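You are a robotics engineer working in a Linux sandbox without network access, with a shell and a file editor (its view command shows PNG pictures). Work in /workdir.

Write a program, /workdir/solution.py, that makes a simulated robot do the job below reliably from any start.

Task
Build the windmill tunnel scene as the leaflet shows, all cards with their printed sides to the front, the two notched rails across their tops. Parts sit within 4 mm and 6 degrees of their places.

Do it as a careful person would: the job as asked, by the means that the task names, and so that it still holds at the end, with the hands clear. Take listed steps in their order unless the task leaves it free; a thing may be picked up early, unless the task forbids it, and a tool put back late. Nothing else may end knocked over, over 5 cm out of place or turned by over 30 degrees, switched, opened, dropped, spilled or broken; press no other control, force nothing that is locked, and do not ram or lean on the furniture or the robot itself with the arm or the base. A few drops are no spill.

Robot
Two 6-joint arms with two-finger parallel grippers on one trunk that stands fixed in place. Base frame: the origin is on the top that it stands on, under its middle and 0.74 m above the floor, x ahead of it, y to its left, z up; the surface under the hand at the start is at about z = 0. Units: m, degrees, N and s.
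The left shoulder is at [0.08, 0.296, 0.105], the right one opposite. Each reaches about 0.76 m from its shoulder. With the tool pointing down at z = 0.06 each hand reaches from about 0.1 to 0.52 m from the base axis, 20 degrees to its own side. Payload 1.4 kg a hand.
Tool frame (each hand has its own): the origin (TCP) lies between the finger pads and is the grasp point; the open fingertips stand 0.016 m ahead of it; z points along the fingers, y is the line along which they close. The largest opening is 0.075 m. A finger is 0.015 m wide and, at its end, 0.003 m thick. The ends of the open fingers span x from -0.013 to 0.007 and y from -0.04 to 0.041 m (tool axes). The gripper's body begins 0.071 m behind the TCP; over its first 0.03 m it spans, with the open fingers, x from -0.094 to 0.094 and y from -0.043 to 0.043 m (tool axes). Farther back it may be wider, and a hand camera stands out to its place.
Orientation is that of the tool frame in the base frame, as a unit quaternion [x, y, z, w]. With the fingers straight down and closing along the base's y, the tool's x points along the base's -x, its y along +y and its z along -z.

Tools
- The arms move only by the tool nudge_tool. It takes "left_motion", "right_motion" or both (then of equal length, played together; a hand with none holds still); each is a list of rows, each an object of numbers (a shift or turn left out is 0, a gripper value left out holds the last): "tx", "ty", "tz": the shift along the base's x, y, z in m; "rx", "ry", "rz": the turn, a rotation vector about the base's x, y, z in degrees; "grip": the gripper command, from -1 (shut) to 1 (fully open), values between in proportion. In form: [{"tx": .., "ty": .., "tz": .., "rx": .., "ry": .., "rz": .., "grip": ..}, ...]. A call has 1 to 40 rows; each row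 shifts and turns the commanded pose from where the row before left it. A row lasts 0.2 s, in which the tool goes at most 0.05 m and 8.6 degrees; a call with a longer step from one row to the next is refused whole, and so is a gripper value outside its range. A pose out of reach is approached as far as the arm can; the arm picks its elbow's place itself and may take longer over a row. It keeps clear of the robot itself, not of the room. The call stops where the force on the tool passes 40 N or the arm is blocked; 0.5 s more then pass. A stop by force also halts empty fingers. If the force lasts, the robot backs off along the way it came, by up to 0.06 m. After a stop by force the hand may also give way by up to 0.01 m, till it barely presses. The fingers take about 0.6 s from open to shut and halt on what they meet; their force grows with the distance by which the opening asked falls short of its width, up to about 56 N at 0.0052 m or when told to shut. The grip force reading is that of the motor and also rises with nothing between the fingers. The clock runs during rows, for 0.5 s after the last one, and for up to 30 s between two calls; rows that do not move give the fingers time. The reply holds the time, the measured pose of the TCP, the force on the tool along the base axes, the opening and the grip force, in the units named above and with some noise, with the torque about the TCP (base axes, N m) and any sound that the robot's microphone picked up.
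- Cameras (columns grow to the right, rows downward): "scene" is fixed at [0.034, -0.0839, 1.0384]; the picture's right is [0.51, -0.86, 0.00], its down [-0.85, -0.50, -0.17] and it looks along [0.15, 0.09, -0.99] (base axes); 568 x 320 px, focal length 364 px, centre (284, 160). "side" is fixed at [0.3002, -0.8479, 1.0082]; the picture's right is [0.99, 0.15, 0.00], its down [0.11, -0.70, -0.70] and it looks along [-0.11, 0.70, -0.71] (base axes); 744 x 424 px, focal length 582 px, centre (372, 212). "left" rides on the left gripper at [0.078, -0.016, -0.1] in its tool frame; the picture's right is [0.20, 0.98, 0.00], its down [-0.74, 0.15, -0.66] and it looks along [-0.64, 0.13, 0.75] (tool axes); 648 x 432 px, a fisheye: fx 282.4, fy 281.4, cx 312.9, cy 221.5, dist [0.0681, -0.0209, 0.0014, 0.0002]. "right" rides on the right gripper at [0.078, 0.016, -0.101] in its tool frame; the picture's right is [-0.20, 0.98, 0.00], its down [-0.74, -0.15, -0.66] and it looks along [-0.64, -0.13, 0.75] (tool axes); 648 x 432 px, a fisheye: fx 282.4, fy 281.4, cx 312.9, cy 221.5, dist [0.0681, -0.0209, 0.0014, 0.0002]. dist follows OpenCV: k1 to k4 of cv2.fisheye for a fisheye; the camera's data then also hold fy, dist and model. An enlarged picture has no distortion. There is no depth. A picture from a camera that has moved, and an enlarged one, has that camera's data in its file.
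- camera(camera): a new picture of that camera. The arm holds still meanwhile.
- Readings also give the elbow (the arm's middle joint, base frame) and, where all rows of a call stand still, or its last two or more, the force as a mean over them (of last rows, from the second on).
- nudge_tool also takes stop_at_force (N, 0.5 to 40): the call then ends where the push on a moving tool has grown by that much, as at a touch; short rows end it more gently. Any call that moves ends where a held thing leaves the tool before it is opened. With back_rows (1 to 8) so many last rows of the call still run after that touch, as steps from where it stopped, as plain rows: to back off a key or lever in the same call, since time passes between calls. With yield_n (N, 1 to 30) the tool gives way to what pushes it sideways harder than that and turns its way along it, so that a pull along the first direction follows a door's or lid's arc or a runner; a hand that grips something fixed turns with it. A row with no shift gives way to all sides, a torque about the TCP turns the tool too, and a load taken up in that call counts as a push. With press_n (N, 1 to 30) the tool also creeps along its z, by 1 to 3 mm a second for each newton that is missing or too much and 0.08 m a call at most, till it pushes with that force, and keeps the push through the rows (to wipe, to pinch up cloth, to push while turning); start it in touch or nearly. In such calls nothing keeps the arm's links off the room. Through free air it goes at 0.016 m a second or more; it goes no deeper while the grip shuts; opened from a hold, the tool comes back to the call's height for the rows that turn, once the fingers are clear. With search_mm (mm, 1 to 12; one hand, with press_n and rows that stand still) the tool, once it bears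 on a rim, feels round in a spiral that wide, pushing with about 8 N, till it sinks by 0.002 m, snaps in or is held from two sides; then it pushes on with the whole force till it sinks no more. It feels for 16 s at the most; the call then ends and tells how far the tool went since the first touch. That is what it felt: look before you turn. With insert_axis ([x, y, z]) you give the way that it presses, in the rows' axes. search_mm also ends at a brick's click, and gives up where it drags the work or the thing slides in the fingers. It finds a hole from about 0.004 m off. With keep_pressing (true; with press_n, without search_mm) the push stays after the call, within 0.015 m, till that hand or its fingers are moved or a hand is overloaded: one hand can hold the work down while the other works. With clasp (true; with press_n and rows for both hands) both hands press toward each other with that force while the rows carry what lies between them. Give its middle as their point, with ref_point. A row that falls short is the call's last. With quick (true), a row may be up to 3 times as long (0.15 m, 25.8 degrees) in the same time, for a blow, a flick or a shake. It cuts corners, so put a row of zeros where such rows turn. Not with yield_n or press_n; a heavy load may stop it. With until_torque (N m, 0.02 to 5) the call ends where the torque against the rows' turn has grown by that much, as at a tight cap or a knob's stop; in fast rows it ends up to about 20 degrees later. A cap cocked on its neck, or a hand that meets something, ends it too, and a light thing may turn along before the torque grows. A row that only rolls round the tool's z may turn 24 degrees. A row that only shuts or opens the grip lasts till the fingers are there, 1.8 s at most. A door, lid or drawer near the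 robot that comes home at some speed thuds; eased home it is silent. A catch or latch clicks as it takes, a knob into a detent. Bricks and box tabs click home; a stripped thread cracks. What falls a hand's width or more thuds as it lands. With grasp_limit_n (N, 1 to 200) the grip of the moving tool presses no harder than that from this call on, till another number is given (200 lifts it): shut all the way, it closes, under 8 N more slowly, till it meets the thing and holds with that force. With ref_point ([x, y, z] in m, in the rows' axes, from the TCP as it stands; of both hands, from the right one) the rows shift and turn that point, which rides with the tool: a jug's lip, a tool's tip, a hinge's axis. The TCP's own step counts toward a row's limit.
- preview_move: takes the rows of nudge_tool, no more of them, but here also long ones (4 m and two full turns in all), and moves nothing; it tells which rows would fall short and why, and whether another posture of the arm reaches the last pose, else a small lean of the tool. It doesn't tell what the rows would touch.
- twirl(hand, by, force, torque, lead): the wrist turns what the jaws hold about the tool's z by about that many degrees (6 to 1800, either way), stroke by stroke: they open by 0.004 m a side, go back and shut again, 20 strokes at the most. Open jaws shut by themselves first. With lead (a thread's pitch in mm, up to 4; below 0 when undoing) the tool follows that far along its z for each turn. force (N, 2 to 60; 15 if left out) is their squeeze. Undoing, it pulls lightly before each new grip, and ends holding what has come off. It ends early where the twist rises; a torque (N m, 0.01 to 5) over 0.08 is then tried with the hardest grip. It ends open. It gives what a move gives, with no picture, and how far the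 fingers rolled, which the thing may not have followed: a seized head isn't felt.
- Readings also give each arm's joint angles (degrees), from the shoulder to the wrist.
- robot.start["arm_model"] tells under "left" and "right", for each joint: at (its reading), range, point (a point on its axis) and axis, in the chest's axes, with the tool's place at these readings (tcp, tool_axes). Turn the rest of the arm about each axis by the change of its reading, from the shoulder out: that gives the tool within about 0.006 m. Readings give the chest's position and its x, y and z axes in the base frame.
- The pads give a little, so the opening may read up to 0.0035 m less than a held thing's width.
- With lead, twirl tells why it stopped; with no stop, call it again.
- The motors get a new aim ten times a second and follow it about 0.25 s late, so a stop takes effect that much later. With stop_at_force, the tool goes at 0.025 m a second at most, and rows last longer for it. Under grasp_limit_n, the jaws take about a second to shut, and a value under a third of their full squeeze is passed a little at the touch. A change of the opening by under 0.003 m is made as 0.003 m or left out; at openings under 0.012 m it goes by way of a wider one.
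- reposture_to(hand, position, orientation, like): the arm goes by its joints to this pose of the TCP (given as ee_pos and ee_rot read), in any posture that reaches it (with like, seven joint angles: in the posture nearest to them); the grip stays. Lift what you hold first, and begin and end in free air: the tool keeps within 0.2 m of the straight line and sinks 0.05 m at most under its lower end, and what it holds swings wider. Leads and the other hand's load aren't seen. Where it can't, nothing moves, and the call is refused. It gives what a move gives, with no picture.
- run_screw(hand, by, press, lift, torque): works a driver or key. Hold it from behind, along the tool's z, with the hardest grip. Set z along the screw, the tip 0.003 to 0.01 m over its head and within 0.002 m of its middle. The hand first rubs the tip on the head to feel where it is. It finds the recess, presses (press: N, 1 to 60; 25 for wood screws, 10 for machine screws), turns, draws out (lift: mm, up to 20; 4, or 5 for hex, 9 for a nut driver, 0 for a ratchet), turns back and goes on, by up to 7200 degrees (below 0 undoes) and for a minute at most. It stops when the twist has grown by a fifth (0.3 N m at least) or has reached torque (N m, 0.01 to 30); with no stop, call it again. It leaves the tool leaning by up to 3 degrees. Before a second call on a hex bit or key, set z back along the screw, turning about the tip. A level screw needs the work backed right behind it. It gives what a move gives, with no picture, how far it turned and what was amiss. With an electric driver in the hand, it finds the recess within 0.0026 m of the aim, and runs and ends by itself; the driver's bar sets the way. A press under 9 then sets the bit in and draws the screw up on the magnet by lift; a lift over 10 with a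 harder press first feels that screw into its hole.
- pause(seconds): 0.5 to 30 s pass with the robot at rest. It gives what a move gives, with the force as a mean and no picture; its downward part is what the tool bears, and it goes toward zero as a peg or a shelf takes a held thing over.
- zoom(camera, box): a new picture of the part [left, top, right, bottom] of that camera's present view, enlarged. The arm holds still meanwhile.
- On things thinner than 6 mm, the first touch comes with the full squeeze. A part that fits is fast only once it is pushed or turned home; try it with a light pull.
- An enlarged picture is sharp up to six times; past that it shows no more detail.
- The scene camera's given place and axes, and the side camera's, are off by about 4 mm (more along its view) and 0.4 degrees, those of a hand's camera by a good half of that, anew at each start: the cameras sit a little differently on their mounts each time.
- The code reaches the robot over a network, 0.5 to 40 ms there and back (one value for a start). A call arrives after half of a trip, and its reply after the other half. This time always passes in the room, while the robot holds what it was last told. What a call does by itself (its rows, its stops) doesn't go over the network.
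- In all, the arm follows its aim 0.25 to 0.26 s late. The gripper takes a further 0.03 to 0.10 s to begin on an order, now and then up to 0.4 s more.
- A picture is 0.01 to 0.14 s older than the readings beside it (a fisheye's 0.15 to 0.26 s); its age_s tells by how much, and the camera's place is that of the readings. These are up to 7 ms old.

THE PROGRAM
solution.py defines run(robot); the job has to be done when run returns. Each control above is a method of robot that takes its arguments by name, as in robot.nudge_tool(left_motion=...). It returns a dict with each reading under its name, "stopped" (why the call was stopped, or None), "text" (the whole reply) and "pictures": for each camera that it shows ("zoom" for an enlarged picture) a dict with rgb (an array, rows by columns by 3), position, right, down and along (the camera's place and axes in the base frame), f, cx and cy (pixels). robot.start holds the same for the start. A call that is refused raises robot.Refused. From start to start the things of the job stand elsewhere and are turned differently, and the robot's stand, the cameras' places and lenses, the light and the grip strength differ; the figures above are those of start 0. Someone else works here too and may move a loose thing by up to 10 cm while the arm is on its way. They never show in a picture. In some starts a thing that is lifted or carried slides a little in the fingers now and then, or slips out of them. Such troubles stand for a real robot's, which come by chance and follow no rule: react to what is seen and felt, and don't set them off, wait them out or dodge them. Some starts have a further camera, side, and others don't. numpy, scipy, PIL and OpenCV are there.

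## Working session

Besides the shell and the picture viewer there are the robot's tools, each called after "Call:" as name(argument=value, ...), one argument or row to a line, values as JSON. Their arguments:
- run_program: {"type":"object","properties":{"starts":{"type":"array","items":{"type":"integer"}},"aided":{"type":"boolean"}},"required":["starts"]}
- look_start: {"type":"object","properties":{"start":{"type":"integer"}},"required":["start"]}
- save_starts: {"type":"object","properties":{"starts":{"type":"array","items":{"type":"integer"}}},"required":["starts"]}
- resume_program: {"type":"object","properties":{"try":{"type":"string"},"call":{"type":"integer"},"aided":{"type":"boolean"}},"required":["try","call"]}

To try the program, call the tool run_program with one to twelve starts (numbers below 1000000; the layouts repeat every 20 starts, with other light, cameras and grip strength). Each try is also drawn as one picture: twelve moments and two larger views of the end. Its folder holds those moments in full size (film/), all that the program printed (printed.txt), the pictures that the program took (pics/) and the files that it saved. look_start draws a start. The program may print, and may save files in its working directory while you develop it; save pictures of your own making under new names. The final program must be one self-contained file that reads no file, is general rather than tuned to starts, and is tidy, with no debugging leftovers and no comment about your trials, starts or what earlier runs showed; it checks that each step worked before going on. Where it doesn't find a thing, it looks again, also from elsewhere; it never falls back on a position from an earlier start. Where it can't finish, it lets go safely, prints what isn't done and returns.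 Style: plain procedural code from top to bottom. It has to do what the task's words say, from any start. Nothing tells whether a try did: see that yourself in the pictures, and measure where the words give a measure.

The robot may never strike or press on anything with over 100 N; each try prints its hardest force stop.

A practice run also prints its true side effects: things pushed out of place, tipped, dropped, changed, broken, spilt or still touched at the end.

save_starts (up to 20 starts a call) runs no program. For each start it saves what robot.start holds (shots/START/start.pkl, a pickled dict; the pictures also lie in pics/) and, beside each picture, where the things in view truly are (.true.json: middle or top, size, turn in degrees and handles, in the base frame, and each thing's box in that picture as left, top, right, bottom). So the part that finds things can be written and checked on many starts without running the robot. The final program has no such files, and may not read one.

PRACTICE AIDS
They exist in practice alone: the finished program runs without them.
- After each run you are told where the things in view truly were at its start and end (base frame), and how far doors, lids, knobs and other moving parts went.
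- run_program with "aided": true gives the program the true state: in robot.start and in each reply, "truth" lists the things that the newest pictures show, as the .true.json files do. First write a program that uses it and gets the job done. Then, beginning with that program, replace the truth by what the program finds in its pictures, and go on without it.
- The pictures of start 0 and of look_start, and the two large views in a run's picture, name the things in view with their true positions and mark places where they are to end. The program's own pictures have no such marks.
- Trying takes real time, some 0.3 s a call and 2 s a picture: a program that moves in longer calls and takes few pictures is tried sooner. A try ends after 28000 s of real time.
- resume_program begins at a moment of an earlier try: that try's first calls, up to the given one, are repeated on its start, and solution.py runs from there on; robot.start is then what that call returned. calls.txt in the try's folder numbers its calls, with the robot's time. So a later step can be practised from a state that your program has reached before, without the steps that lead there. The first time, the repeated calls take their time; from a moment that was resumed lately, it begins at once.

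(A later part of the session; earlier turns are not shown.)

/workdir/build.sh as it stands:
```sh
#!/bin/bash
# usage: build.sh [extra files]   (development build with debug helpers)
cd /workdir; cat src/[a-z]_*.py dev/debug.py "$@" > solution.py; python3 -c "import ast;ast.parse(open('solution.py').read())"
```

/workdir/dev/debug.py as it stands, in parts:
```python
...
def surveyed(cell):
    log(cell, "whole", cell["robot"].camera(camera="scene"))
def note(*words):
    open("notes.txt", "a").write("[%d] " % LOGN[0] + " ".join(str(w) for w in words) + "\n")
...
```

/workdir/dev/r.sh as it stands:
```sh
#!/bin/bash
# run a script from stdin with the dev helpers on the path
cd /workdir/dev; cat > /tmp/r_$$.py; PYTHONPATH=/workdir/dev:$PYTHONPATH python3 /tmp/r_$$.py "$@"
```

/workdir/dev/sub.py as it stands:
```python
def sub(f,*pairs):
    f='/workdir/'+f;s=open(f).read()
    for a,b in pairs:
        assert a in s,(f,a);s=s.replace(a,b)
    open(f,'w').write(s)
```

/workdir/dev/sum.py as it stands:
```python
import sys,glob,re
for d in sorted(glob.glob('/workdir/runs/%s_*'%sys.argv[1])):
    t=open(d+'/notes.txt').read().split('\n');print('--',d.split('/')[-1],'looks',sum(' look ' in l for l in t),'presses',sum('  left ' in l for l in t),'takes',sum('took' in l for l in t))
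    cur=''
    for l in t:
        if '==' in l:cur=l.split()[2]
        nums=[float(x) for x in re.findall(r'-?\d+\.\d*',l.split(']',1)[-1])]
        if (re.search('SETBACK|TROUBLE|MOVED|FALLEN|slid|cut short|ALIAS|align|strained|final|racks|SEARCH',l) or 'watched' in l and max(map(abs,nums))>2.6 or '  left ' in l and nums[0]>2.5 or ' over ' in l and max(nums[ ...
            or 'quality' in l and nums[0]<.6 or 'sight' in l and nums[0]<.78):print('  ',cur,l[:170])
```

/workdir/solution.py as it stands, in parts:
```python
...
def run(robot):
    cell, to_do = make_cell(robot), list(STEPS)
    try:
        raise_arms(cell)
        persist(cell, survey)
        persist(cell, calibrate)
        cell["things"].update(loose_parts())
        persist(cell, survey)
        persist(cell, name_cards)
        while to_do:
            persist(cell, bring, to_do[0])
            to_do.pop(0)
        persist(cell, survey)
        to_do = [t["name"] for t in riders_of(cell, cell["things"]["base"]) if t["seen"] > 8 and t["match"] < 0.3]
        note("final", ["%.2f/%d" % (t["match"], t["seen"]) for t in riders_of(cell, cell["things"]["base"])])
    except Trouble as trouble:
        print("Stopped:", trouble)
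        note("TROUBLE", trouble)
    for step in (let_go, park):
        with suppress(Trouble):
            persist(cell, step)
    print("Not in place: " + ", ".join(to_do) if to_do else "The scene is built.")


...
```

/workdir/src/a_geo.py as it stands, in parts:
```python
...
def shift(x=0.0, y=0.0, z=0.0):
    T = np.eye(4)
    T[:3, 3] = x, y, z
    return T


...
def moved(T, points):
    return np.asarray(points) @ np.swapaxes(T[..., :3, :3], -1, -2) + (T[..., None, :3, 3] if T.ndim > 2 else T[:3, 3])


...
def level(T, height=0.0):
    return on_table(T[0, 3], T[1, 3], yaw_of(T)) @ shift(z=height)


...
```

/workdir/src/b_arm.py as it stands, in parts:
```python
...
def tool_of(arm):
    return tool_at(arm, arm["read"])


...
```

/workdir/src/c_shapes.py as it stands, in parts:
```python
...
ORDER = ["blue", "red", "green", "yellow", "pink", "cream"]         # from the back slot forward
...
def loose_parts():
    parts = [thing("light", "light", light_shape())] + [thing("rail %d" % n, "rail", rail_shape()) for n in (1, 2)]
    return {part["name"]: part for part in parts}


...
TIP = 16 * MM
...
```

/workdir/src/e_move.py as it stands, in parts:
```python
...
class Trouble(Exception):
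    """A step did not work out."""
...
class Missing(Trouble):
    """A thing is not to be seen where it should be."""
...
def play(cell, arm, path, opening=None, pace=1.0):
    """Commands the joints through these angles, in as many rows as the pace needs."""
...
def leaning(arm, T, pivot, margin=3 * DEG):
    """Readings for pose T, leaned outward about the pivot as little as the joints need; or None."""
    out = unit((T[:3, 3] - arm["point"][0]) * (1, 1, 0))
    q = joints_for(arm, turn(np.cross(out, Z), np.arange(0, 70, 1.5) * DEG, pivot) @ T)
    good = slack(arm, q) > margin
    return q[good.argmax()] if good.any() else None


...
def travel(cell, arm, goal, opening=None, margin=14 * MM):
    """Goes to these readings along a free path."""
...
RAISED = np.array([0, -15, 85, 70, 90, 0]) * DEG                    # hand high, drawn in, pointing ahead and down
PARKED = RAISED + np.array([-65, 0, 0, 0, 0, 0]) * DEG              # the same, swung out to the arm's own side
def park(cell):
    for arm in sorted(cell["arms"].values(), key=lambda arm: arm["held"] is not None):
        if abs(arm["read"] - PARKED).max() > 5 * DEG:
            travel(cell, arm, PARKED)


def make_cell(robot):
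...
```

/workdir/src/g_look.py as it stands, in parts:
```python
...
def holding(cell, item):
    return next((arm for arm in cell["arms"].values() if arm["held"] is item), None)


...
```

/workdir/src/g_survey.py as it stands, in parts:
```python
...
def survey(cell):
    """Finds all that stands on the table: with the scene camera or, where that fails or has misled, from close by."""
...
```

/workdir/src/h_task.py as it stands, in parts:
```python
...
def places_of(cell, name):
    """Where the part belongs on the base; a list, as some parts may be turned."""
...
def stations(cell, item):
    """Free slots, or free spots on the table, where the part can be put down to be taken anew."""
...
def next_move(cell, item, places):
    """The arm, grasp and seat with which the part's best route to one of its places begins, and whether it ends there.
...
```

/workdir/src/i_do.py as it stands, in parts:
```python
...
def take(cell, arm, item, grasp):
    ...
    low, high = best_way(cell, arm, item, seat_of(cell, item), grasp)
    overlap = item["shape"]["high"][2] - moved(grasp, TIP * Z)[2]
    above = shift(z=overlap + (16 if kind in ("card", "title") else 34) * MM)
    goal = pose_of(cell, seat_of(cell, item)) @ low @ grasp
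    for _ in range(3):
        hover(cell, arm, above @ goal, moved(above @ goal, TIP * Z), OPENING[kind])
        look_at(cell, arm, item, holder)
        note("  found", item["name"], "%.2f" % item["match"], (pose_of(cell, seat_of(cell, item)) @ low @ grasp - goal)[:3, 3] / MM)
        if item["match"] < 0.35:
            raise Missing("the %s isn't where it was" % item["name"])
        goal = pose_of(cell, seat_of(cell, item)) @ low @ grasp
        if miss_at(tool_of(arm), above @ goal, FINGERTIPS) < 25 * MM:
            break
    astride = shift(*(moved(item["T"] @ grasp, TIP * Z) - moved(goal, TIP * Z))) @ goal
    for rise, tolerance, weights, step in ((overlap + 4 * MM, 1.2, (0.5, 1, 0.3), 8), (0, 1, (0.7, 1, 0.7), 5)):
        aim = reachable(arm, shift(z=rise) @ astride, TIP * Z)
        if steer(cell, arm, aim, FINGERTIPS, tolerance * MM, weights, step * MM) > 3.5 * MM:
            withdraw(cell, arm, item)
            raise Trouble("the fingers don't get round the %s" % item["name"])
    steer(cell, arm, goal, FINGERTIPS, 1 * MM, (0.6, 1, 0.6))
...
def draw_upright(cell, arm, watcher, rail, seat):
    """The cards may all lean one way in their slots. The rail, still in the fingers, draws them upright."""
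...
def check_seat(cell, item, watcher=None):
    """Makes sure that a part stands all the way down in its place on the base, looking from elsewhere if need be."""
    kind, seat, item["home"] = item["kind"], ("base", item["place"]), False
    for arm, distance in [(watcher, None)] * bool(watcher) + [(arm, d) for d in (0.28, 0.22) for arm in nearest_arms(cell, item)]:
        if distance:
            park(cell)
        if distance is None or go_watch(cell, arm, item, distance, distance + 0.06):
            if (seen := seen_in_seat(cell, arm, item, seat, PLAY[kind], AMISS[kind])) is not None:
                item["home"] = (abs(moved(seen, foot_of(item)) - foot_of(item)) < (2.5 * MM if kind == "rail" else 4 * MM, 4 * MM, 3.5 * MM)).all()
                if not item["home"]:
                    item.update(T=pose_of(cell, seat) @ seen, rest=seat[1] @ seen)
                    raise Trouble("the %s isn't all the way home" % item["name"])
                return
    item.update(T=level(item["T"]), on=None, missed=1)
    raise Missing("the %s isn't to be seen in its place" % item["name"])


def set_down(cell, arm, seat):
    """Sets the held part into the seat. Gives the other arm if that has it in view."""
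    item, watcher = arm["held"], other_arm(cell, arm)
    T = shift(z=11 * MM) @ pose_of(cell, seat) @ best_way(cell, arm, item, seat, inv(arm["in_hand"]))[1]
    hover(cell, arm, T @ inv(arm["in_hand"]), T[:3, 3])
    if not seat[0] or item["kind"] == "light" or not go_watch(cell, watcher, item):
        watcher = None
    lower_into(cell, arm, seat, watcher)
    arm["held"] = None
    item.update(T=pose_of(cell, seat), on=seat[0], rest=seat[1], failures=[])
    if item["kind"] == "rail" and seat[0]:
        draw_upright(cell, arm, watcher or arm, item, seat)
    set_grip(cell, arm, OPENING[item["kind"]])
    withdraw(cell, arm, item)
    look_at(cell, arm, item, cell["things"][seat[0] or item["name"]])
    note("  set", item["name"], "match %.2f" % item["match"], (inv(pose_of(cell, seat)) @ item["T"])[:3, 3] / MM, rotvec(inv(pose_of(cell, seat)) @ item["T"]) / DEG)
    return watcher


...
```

```bash
cd /workdir && cat > src/j_run.py <<'EOF'


# ---------------------------------------------------------------- the job

STEPS = ["light"] + ORDER + ["rail 1", "rail 2", "title"]           # in the leaflet's order


def bring(cell, name):
    """Takes the part to its place, by way of stations where it has to, and checks it there."""
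    item = cell["things"][name]
    for _ in range(4):
        park(cell)
        if item["kind"] in ("card", "title") and not item["on"] and not holding(cell, item):
            raise Missing("the %s card has fallen" % name)
        arm, grasp, seat, last = next_move(cell, item, places_of(cell, name))
        try:
            if not arm["held"]:
                take(cell, arm, item, grasp)
            watcher = set_down(cell, arm, seat)
        except Trouble as trouble:
            if not isinstance(trouble, Missing):
                item["failures"].append((arm["side"], grasp, bool(arm["held"])))
            raise
        if last:
            if watcher:
                with suppress(Blocked):
                    travel(cell, arm, PARKED)
            item["place"] = seat[1]
            return check_seat(cell, item, watcher or arm)
    raise Trouble("no route for the %s" % name)


def persist(cell, step, *arguments):
    """Repeats a step till it has worked. After each setback it looks at the whole table anew."""
    for attempt in range(7):
        try:
            if attempt and step is not survey:
                survey(cell)
            return step(cell, *arguments)
        except Trouble as trouble:
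            print("Setback:", trouble)
            note("SETBACK", trouble)
    raise Trouble("too many setbacks")


def steps_left(cell):
    return [name for name in STEPS if not cell["things"].get(name, {}).get("home")]


def build(cell):
    """Does the steps in their order. A rail that a later step has shifted is set anew."""
    for _ in range(len(STEPS) + 4):
        for name in steps_left(cell)[:1]:
            persist(cell, bring, name)
            for rail in [cell["things"][other] for other in ("rail 1", "rail 2") if other != name]:
                if rail["home"]:
                    with suppress(Trouble):
                        check_seat(cell, rail)
                    note("  RECHECK", rail["name"], rail["home"])


def raise_arms(cell):
    """Nothing is known of the table yet, so the hands go straight up before they swing out."""
    for arm in cell["arms"].values():
        T = tool_of(arm)
        up = [leaning(arm, shift(z=s) @ T, moved(T, TIP * Z) + s * Z) for s in (0.02, 0.04, 0.06)]
        play(cell, arm, [q for q in up if q is not None] + [np.r_[arm["read"][0], RAISED[1:]], PARKED])


def let_go(cell):
    """Puts down what a hand still holds, in a free slot or on a free spot of the table."""
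    for arm in cell["arms"].values():
        if item := arm["held"]:
            item["failures"] = []
            set_down(cell, arm, next_move(cell, item, stations(cell, item))[2])


def run(robot):
    cell = make_cell(robot)
    try:
        raise_arms(cell)
        persist(cell, survey)
        persist(cell, calibrate)
        cell["things"].update(loose_parts())
        persist(cell, survey)
        persist(cell, name_cards)
        build(cell)
    except Trouble as trouble:
        print("Stopped:", trouble)
        note("TROUBLE", trouble)
    for step in (let_go, park):
        with suppress(Trouble):
            persist(cell, step)
    surveyed(cell)
    print("Not in place: " + ", ".join(steps_left(cell)) if steps_left(cell) else "The scene is built.")
EOF
dev/r.sh <<'EOF'
from sub import sub
sub('src/i_do.py',
('''        if item["match"] < 0.35:
            raise Missing''','''        if item["match"] < 0.35:
            if kind in ("light", "rail") and item["on"]:
                item.update(T=level(item["T"]), on=None, missed=1)
            raise Missing'''),
('''    item.update(T=level(item["T"]), on=None, missed=1)
    raise Missing("the %s isn't to be seen in its place"''','''    raise Missing("the %s isn't to be seen in its place"'''),
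('''        draw_upright(cell, arm, watcher or arm, item, seat)
''','''        with suppress(Trouble):
            draw_upright(cell, arm, watcher or arm, item, seat)
'''))
sub('dev/sum.py',("racks|SEARCH","racks|SEARCH|UPRIGHT|RECHECK.*False"))
EOF
./build.sh
```

```text
(no output)
```

Call:
run_program(
  starts=[43,53,46,48,49,57],
  aided=true,
)

```text
start 43: the program ran to its end; ended at 854 s after 728 calls; force stops 0; side effects: none; picture: runs/022_start43/film.png
truly, at the start (base frame, m): slotted base middle [0.221, 0.113, 0.012], turned -87.0 degrees; cream arch card middle [0.45, 0.279, 0.063], turned -96.0 degrees; pink tulip card middle [0.41, -0.121, 0.063], turned -100.0 degrees; yellow fence card middle [0.379, 0.286, 0.063], turned -96.0 degrees; green tree card middle [0.446, -0.127, 0.063], turned -100.0 degrees; red windmill card middle [0.375, -0.115, 0.063], turned -100.0 degrees; blue sky card middle [0.414, 0.283, 0.063], turned -96.0 degrees; white title card middle [0.337, -0.108, 0.023], turned -100.0 degrees; battery tea light middle [0.204, -0.025, 0.018], turned -104.0 degrees; notched top rail middle [0.186, 0.285, 0.012], turned -8.0 degrees; notched top rail middle [0.274, 0.294, 0.012], turned 9.0 degrees; spacing stick middle [0.36, -0.29, 0.007], turned 0.0 degrees; spacing stick middle [0.36, -0.345, 0.007], turned 0.0 degrees; card rack middle [0.416, 0.283, 0.01], turned -96.0 degrees; letter d block middle [0.365, -0.417, 0.012], turned -90.0 degrees; letter t block middle [0.44, -0.417, 0.012], turned -90.0 degrees
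truly, at the end (base frame, m): slotted base middle [0.279, 0.121, 0.012], turned -87.0 degrees; cream arch card middle [0.213, 0.118, 0.066], turned -87.0 degrees; pink tulip card middle [0.235, 0.119, 0.066], turned -87.0 degrees; yellow fence card middle [0.257, 0.12, 0.066], turned -87.0 degrees; green tree card middle [0.279, 0.121, 0.066], turned -87.0 degrees; red windmill card middle [0.301, 0.122, 0.066], turned -87.0 degrees; blue sky card middle [0.323, 0.123, 0.066], turned -87.0 degrees; white title card middle [0.184, 0.116, 0.026], turned -87.0 degrees; battery tea light middle [0.36, 0.125, 0.033], turned 158.0 degrees; notched top rail middle [0.271, 0.075, 0.121], turned -87.0 degrees; notched top rail middle [0.266, 0.165, 0.121], turned 93.0 degrees; thumb nut middle [0.227, -0.48, 0.006], turned 90.0 degrees; red clamp bar middle [0.238, -0.63, 0.005], turned -90.0 degrees; letter e block middle [0.29, -0.485, 0.012], turned -90.0 degrees; brad tin middle [0.305, 0.655, 0.008], turned -80.0 degrees; letter n block middle [0.29, -0.417, 0.012], turned -90.0 degrees
truly, parts that move: teal mailer right inner wall turns from 90 (shut) to 0 (open) degrees: -0 at the start, -0 to -0 on the way, -0 at the end
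Setback: the base isn't where it was
The scene is built.

start 53: the program ran to its end; ended at 919 s after 814 calls; force stops 0; side effects: none; picture: runs/022_start53/film.png
truly, at the start (base frame, m): slotted base middle [0.375, 0.1, 0.012], turned -84.0 degrees; cream arch card middle [0.474, 0.314, 0.063], turned -89.0 degrees; pink tulip card middle [0.446, -0.128, 0.063], turned -108.0 degrees; yellow fence card middle [0.402, 0.313, 0.063], turned -89.0 degrees; green tree card middle [0.48, -0.14, 0.063], turned -108.0 degrees; red windmill card middle [0.412, -0.117, 0.063], turned -108.0 degrees; blue sky card middle [0.438, 0.313, 0.063], turned -89.0 degrees; white title card middle [0.376, -0.105, 0.023], turned -108.0 degrees; battery tea light middle [0.146, 0.068, 0.018], turned -102.0 degrees; notched top rail middle [0.187, 0.29, 0.012], turned -36.0 degrees; notched top rail middle [0.295, 0.295, 0.012], turned -5.0 degrees; spacing stick middle [0.36, -0.29, 0.007], turned 0.0 degrees; spacing stick middle [0.36, -0.345, 0.007], turned 0.0 degrees; letter d block middle [0.365, -0.417, 0.012], turned -90.0 degrees; letter t block middle [0.44, -0.417, 0.012], turned -90.0 degrees; card rack middle [0.439, 0.313, 0.01], turned -89.0 degrees
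truly, at the end (base frame, m): slotted base middle [0.375, 0.101, 0.012], turned -84.0 degrees; cream arch card middle [0.31, 0.093, 0.066], turned -83.0 degrees; pink tulip card middle [0.331, 0.095, 0.066], turned -84.0 degrees; yellow fence card middle [0.353, 0.098, 0.066], turned -83.0 degrees; green tree card middle [0.375, 0.1, 0.066], turned -84.0 degrees; red windmill card middle [0.397, 0.103, 0.066], turned -84.0 degrees; blue sky card middle [0.419, 0.105, 0.066], turned -84.0 degrees; white title card middle [0.281, 0.09, 0.026], turned -84.0 degrees; battery tea light middle [0.456, 0.11, 0.033], turned -136.0 degrees; notched top rail middle [0.359, 0.143, 0.121], turned -84.0 degrees; notched top rail middle [0.369, 0.054, 0.121], turned -84.0 degrees; thumb nut middle [0.227, -0.48, 0.006], turned 90.0 degrees; red clamp bar middle [0.238, -0.63, 0.005], turned -90.0 degrees; letter e block middle [0.29, -0.485, 0.012], turned -90.0 degrees; brad tin middle [0.305, 0.655, 0.008], turned -80.0 degrees; letter n block middle [0.29, -0.417, 0.012], turned -90.0 degrees
The scene is built.

start 46: the program ran to its end; ended at 836 s after 723 calls; force stops 0; side effects: none; picture: runs/022_start46/film.png
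truly, at the start (base frame, m): slotted base middle [0.281, 0.136, 0.012], turned -90.0 degrees; cream arch card middle [0.38, 0.351, 0.063], turned -80.0 degrees; pink tulip card middle [0.319, -0.073, 0.063], turned -117.0 degrees; yellow fence card middle [0.309, 0.339, 0.063], turned -80.0 degrees; green tree card middle [0.351, -0.089, 0.063], turned -117.0 degrees; red windmill card middle [0.287, -0.057, 0.063], turned -117.0 degrees; blue sky card middle [0.345, 0.345, 0.063], turned -80.0 degrees; white title card middle [0.253, -0.04, 0.023], turned -117.0 degrees; battery tea light middle [0.09, 0.066, 0.018], turned -139.0 degrees; notched top rail middle [0.169, 0.305, 0.012], turned 9.0 degrees; notched top rail middle [0.228, 0.317, 0.012], turned 3.0 degrees; letter t block middle [0.39, -0.367, 0.012], turned -90.0 degrees; card rack middle [0.346, 0.345, 0.01], turned -80.0 degrees; spacing stick middle [0.31, -0.295, 0.007], turned 0.0 degrees; spacing stick middle [0.31, -0.24, 0.007], turned 0.0 degrees; letter d block middle [0.315, -0.367, 0.012], turned -90.0 degrees
truly, at the end (base frame, m): slotted base middle [0.281, 0.136, 0.012], turned -90.0 degrees; cream arch card middle [0.215, 0.136, 0.066], turned -90.0 degrees; pink tulip card middle [0.236, 0.136, 0.066], turned -90.0 degrees; yellow fence card middle [0.259, 0.136, 0.066], turned -90.0 degrees; green tree card middle [0.281, 0.136, 0.066], turned -90.0 degrees; red windmill card middle [0.303, 0.136, 0.066], turned -90.0 degrees; blue sky card middle [0.325, 0.136, 0.066], turned -90.0 degrees; white title card middle [0.186, 0.136, 0.026], turned -90.0 degrees; battery tea light middle [0.362, 0.135, 0.033], turned -39.0 degrees; notched top rail middle [0.27, 0.091, 0.121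], turned 90.0 degrees; notched top rail middle [0.27, 0.181, 0.121], turned 90.0 degrees; red clamp bar middle [0.188, -0.58, 0.005], turned -90.0 degrees; thumb nut middle [0.177, -0.43, 0.006], turned 90.0 degrees; letter e block middle [0.24, -0.435, 0.012], turned -90.0 degrees; type chase middle [0.325, -0.58, 0.013], turned -90.0 degrees; leaf block middle [0.315, -0.435, 0.012], turned -90.0 degrees
Setback: the fingers don't get round the rail 1
The scene is built.

start 48: the program ran to its end; ended at 827 s after 678 calls; force stops 0; side effects: none; picture: runs/022_start48/film.png
truly, at the start (base frame, m): slotted base middle [0.375, 0.133, 0.012], turned -82.0 degrees; cream arch card middle [0.434, 0.342, 0.063], turned -87.0 degrees; pink tulip card middle [0.361, -0.093, 0.063], turned -95.0 degrees; yellow fence card middle [0.362, 0.339, 0.063], turned -87.0 degrees; green tree card middle [0.397, -0.096, 0.063], turned -95.0 degrees; red windmill card middle [0.325, -0.09, 0.063], turned -95.0 degrees; blue sky card middle [0.398, 0.341, 0.063], turned -87.0 degrees; white title card middle [0.288, -0.087, 0.023], turned -95.0 degrees; battery tea light middle [0.164, 0.092, 0.018], turned 151.0 degrees; notched top rail middle [0.211, 0.276, 0.012], turned 7.0 degrees; notched top rail middle [0.294, 0.319, 0.012], turned 13.0 degrees; spacing stick middle [0.36, -0.295, 0.007], turned 0.0 degrees; spacing stick middle [0.36, -0.24, 0.007], turned 0.0 degrees; letter d block middle [0.365, -0.367, 0.012], turned -90.0 degrees; letter t block middle [0.44, -0.367, 0.012], turned -90.0 degrees; card rack middle [0.4, 0.341, 0.01], turned -87.0 degrees
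truly, at the end (base frame, m): slotted base middle [0.375, 0.133, 0.012], turned -82.0 degrees; cream arch card middle [0.31, 0.123, 0.066], turned -82.0 degrees; pink tulip card middle [0.331, 0.126, 0.066], turned -81.0 degrees; yellow fence card middle [0.353, 0.129, 0.066], turned -82.0 degrees; green tree card middle [0.375, 0.133, 0.066], turned -81.0 degrees; red windmill card middle [0.397, 0.136, 0.066], turned -81.0 degrees; blue sky card middle [0.419, 0.139, 0.066], turned -82.0 degrees; white title card middle [0.281, 0.118, 0.026], turned -82.0 degrees; battery tea light middle [0.455, 0.145, 0.033], turned 79.0 degrees; notched top rail middle [0.358, 0.175, 0.121], turned 98.0 degrees; notched top rail middle [0.371, 0.086, 0.121], turned 98.0 degrees; red clamp bar middle [0.238, -0.58, 0.005], turned -90.0 degrees; thumb nut middle [0.227, -0.43, 0.006], turned 90.0 degrees; letter e block middle [0.29, -0.435, 0.012], turned -90.0 degrees; brad tin middle [0.305, 0.705, 0.008], turned -80.0 degrees; type chase middle [0.375, -0.58, 0.013], turned -90.0 degrees
The scene is built.

start 49: the program ran to its end; ended at 831 s after 707 calls; force stops 0; side effects: none; picture: runs/022_start49/film.png
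truly, at the start (base frame, m): slotted base middle [0.346, 0.104, 0.012], turned -85.0 degrees; cream arch card middle [0.438, 0.314, 0.063], turned -90.0 degrees; pink tulip card middle [0.42, -0.151, 0.063], turned -104.0 degrees; yellow fence card middle [0.366, 0.314, 0.063], turned -90.0 degrees; green tree card middle [0.455, -0.16, 0.063], turned -104.0 degrees; red windmill card middle [0.385, -0.143, 0.063], turned -104.0 degrees; blue sky card middle [0.402, 0.314, 0.063], turned -90.0 degrees; white title card middle [0.349, -0.134, 0.023], turned -104.0 degrees; battery tea light middle [0.275, -0.078, 0.018], turned -104.0 degrees; notched top rail middle [0.18, 0.263, 0.012], turned -26.0 degrees; notched top rail middle [0.263, 0.307, 0.012], turned 2.0 degrees; spacing stick middle [0.36, -0.29, 0.007], turned 0.0 degrees; spacing stick middle [0.36, -0.345, 0.007], turned 0.0 degrees; card rack middle [0.404, 0.314, 0.01], turned -90.0 degrees; letter d block middle [0.365, -0.417, 0.012], turned -90.0 degrees; letter t block middle [0.44, -0.417, 0.012], turned -90.0 degrees
truly, at the end (base frame, m): slotted base middle [0.346, 0.104, 0.012], turned -85.0 degrees; cream arch card middle [0.28, 0.098, 0.066], turned -86.0 degrees; pink tulip card middle [0.302, 0.1, 0.066], turned -86.0 degrees; yellow fence card middle [0.324, 0.102, 0.066], turned -86.0 degrees; green tree card middle [0.346, 0.104, 0.066], turned -85.0 degrees; red windmill card middle [0.368, 0.105, 0.066], turned -85.0 degrees; blue sky card middle [0.39, 0.107, 0.066], turned -85.0 degrees; white title card middle [0.252, 0.097, 0.026], turned -85.0 degrees; battery tea light middle [0.427, 0.11, 0.033], turned 142.0 degrees; notched top rail middle [0.339, 0.058, 0.121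], turned -86.0 degrees; notched top rail middle [0.332, 0.147, 0.121], turned 94.0 degrees; red clamp bar middle [0.238, -0.63, 0.005], turned -90.0 degrees; thumb nut middle [0.227, -0.48, 0.006], turned 90.0 degrees; letter e block middle [0.29, -0.485, 0.012], turned -90.0 degrees; brad tin middle [0.305, 0.655, 0.008], turned -80.0 degrees; letter n block middle [0.29, -0.417, 0.012], turned -90.0 degrees
truly, parts that move: teal mailer right inner wall turns from 90 (shut) to 0 (open) degrees: -0 at the start, -0 to -0 on the way, -0 at the end
The scene is built.

start 57: the program ran to its end; ended at 1068 s after 892 calls; force stops 0; side effects: none; picture: runs/022_start57/film.png
truly, at the start (base frame, m): slotted base middle [0.405, 0.097, 0.012], turned 94.0 degrees; cream arch card middle [0.492, 0.288, 0.063], turned -97.0 degrees; pink tulip card middle [0.384, -0.095, 0.063], turned -61.0 degrees; yellow fence card middle [0.42, 0.296, 0.063], turned -97.0 degrees; green tree card middle [0.415, -0.078, 0.063], turned -61.0 degrees; red windmill card middle [0.353, -0.113, 0.063], turned -61.0 degrees; blue sky card middle [0.456, 0.292, 0.063], turned -97.0 degrees; white title card middle [0.32, -0.131, 0.023], turned -61.0 degrees; battery tea light middle [0.171, 0.101, 0.018], turned 24.0 degrees; notched top rail middle [0.239, 0.213, 0.012], turned -20.0 degrees; notched top rail middle [0.352, 0.287, 0.012], turned -18.0 degrees; spacing stick middle [0.36, -0.29, 0.007], turned 0.0 degrees; spacing stick middle [0.36, -0.345, 0.007], turned 0.0 degrees; card rack middle [0.458, 0.292, 0.01], turned -97.0 degrees; letter d block middle [0.365, -0.417, 0.012], turned -90.0 degrees; letter t block middle [0.44, -0.417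, 0.012], turned -90.0 degrees
truly, at the end (base frame, m): slotted base middle [0.405, 0.097, 0.012], turned 94.0 degrees; cream arch card middle [0.471, 0.101, 0.066], turned 94.0 degrees; pink tulip card middle [0.449, 0.1, 0.066], turned 94.0 degrees; yellow fence card middle [0.428, 0.098, 0.066], turned 94.0 degrees; green tree card middle [0.406, 0.097, 0.066], turned 94.0 degrees; red windmill card middle [0.384, 0.096, 0.066], turned 94.0 degrees; blue sky card middle [0.362, 0.094, 0.066], turned 94.0 degrees; white title card middle [0.5, 0.103, 0.026], turned 94.0 degrees; battery tea light middle [0.325, 0.092, 0.033], turned -12.0 degrees; notched top rail middle [0.42, 0.053, 0.121], turned 94.0 degrees; notched top rail middle [0.413, 0.142, 0.121], turned -86.0 degrees; thumb nut middle [0.227, -0.48, 0.006], turned 90.0 degrees; red clamp bar middle [0.238, -0.63, 0.005], turned -90.0 degrees; letter e block middle [0.29, -0.485, 0.012], turned -90.0 degrees; brad tin middle [0.305, 0.655, 0.008], turned -80.0 degrees; letter n block middle [0.29, -0.417, 0.012], turned -90.0 degrees
The scene is built.
```

```bash
cd /workdir && python3 dev/sum.py 022; python3 dev/ev.py 022
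```

```text
-- 022_start43 looks 22 presses 11 takes 10
    [13]   sight 0.49
    [14]   sight 0.49
    [14] SETBACK the base isn't where it was
    [32]   racks [['71 0.86', '67 0.87'], ['65 0.85', '57 0.81']]
   pink [65]   left 10.5
   rail [89]   UPRIGHT 2.5899083068812723
   rail [90]   UPRIGHT 2.3514064659505562
-- 022_start46 looks 20 presses 10 takes 10
    [18]   racks [['58 0.84', '53 0.86'], ['53 0.86', '47 0.78']]
   rail [60] strained
   rail [60] SETBACK the fingers don't get round the rail 1
   rail [68]   UPRIGHT -2.9642424591436733
   rail [77]   UPRIGHT -1.3022030825075026
-- 022_start48 looks 20 presses 10 takes 10
    [10]   sight 0.77
    [18]   racks [['74 0.89', '58 0.86'], ['58 0.86', '58 0.83']]
   rail [71]   watched [[-0.1, -0.1, -3.9], [-0.1, 0.2, -1.3]]
   rail [73]   UPRIGHT -1.2711234942813787
   title [82]   over [[-0.5, 0.6, 12.3], [-0.2, 0.6, 12.3]] [  0.  -10.4  -0.2]
-- 022_start49 looks 22 presses 11 takes 10
    [18]   racks [['70 0.87', '50 0.82'], ['50 0.82', '55 0.82']]
   green [39]   left 12.5
   title [82]   quality 0.16 base
   title [82]   quality 0.21 base
   title [84]   over [[0.5, 0.8, 11.6], [0.4, 0.8, 12.6]] [  0.9 -10.3  -0. ]
-- 022_start53 looks 35 presses 16 takes 10
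    [18]   racks [['66 0.85', '54 0.85'], ['54 0.85', '52 0.80']]
   light [21] strained
   green [39]   left 13.5
   green [42]   left 13.0
   green [46]   left 13.0
   pink [61]   left 11.8
   pink [64]   left 13.2
   pink [66]   watched [[1.4, 0.8, 3.7], [1.3, 0.8, 4.1]]
   pink [69]   left 15.5
   pink [71]   watched [[1.1, 1.8, 1.8], [0.5, 1.8, 2.7]]
   rail [86]   UPRIGHT 1.3673006563491574
   rail [95]   UPRIGHT 1.4362885681478144
   rail [96]   UPRIGHT 1.0998423317324368
   title [103]   quality 0.55 base
   title [105]   quality 0.54 base
-- 022_start57 looks 30 presses 14 takes 13
    [18]   racks [['66 0.88', '58 0.84'], ['58 0.84', '52 0.82']]
   green [43]   watched [[0.2, -1.1, 3.0], [0.0, -1.1, 4.0]]
   green [44]   left 15.3
   rail [78]   UPRIGHT -1.1861768917670323
   title [103]   over [[0.3, 0.1, 10.3], [0.2, 0.1, 10.6]] [  0.2 -10.1   0.1]
022_start43 102   cards x  0  0 -0 -0 -0 -0 | rail-1 1,-1,0 t0 rail+1 0,-0,0 t0 title -0,-0,0 t0 light -1,-0,0 t0 WORST 0.9 10
022_start46 089   cards x -0 -0  0 -0 -1 -0 | rail-1 -0,-0,0 t0 rail+1 -0,-0,0 t0 title -0,0,0 t0 light -1,-1,0 t0 WORST 1.4 10
022_start48 087   cards x  0  0  0 -0 -1  0 | rail-1 0,-1,0 t0 rail+1 0,-1,0 t0 title -0,-2,0 t0 light -1,1,0 t0 WORST 1.8 10
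022_start49 089   cards x  0  0  0 -0 -0 -0 | rail-1 0,-0,0 t0 rail+1 1,-1,0 t0 title 1,1,0 t0 light -1,-1,0 t0 WORST 1.4 10
022_start53 110   cards x  0  0 -0 -0 -0  1 | rail-1 0,-1,0 t0 rail+1 -1,-2,0 t0 title 0,-1,0 t0 light -1,0,0 t0 WORST 1.6 10
022_start57 108   cards x -1 -1 -1 -1 -0 -0 | rail-1 -0,1,0 t0 rail+1 -1,-0,0 t0 title -0,1,0 t0 light -2,-1,0 t0 WORST 1.9 10
```

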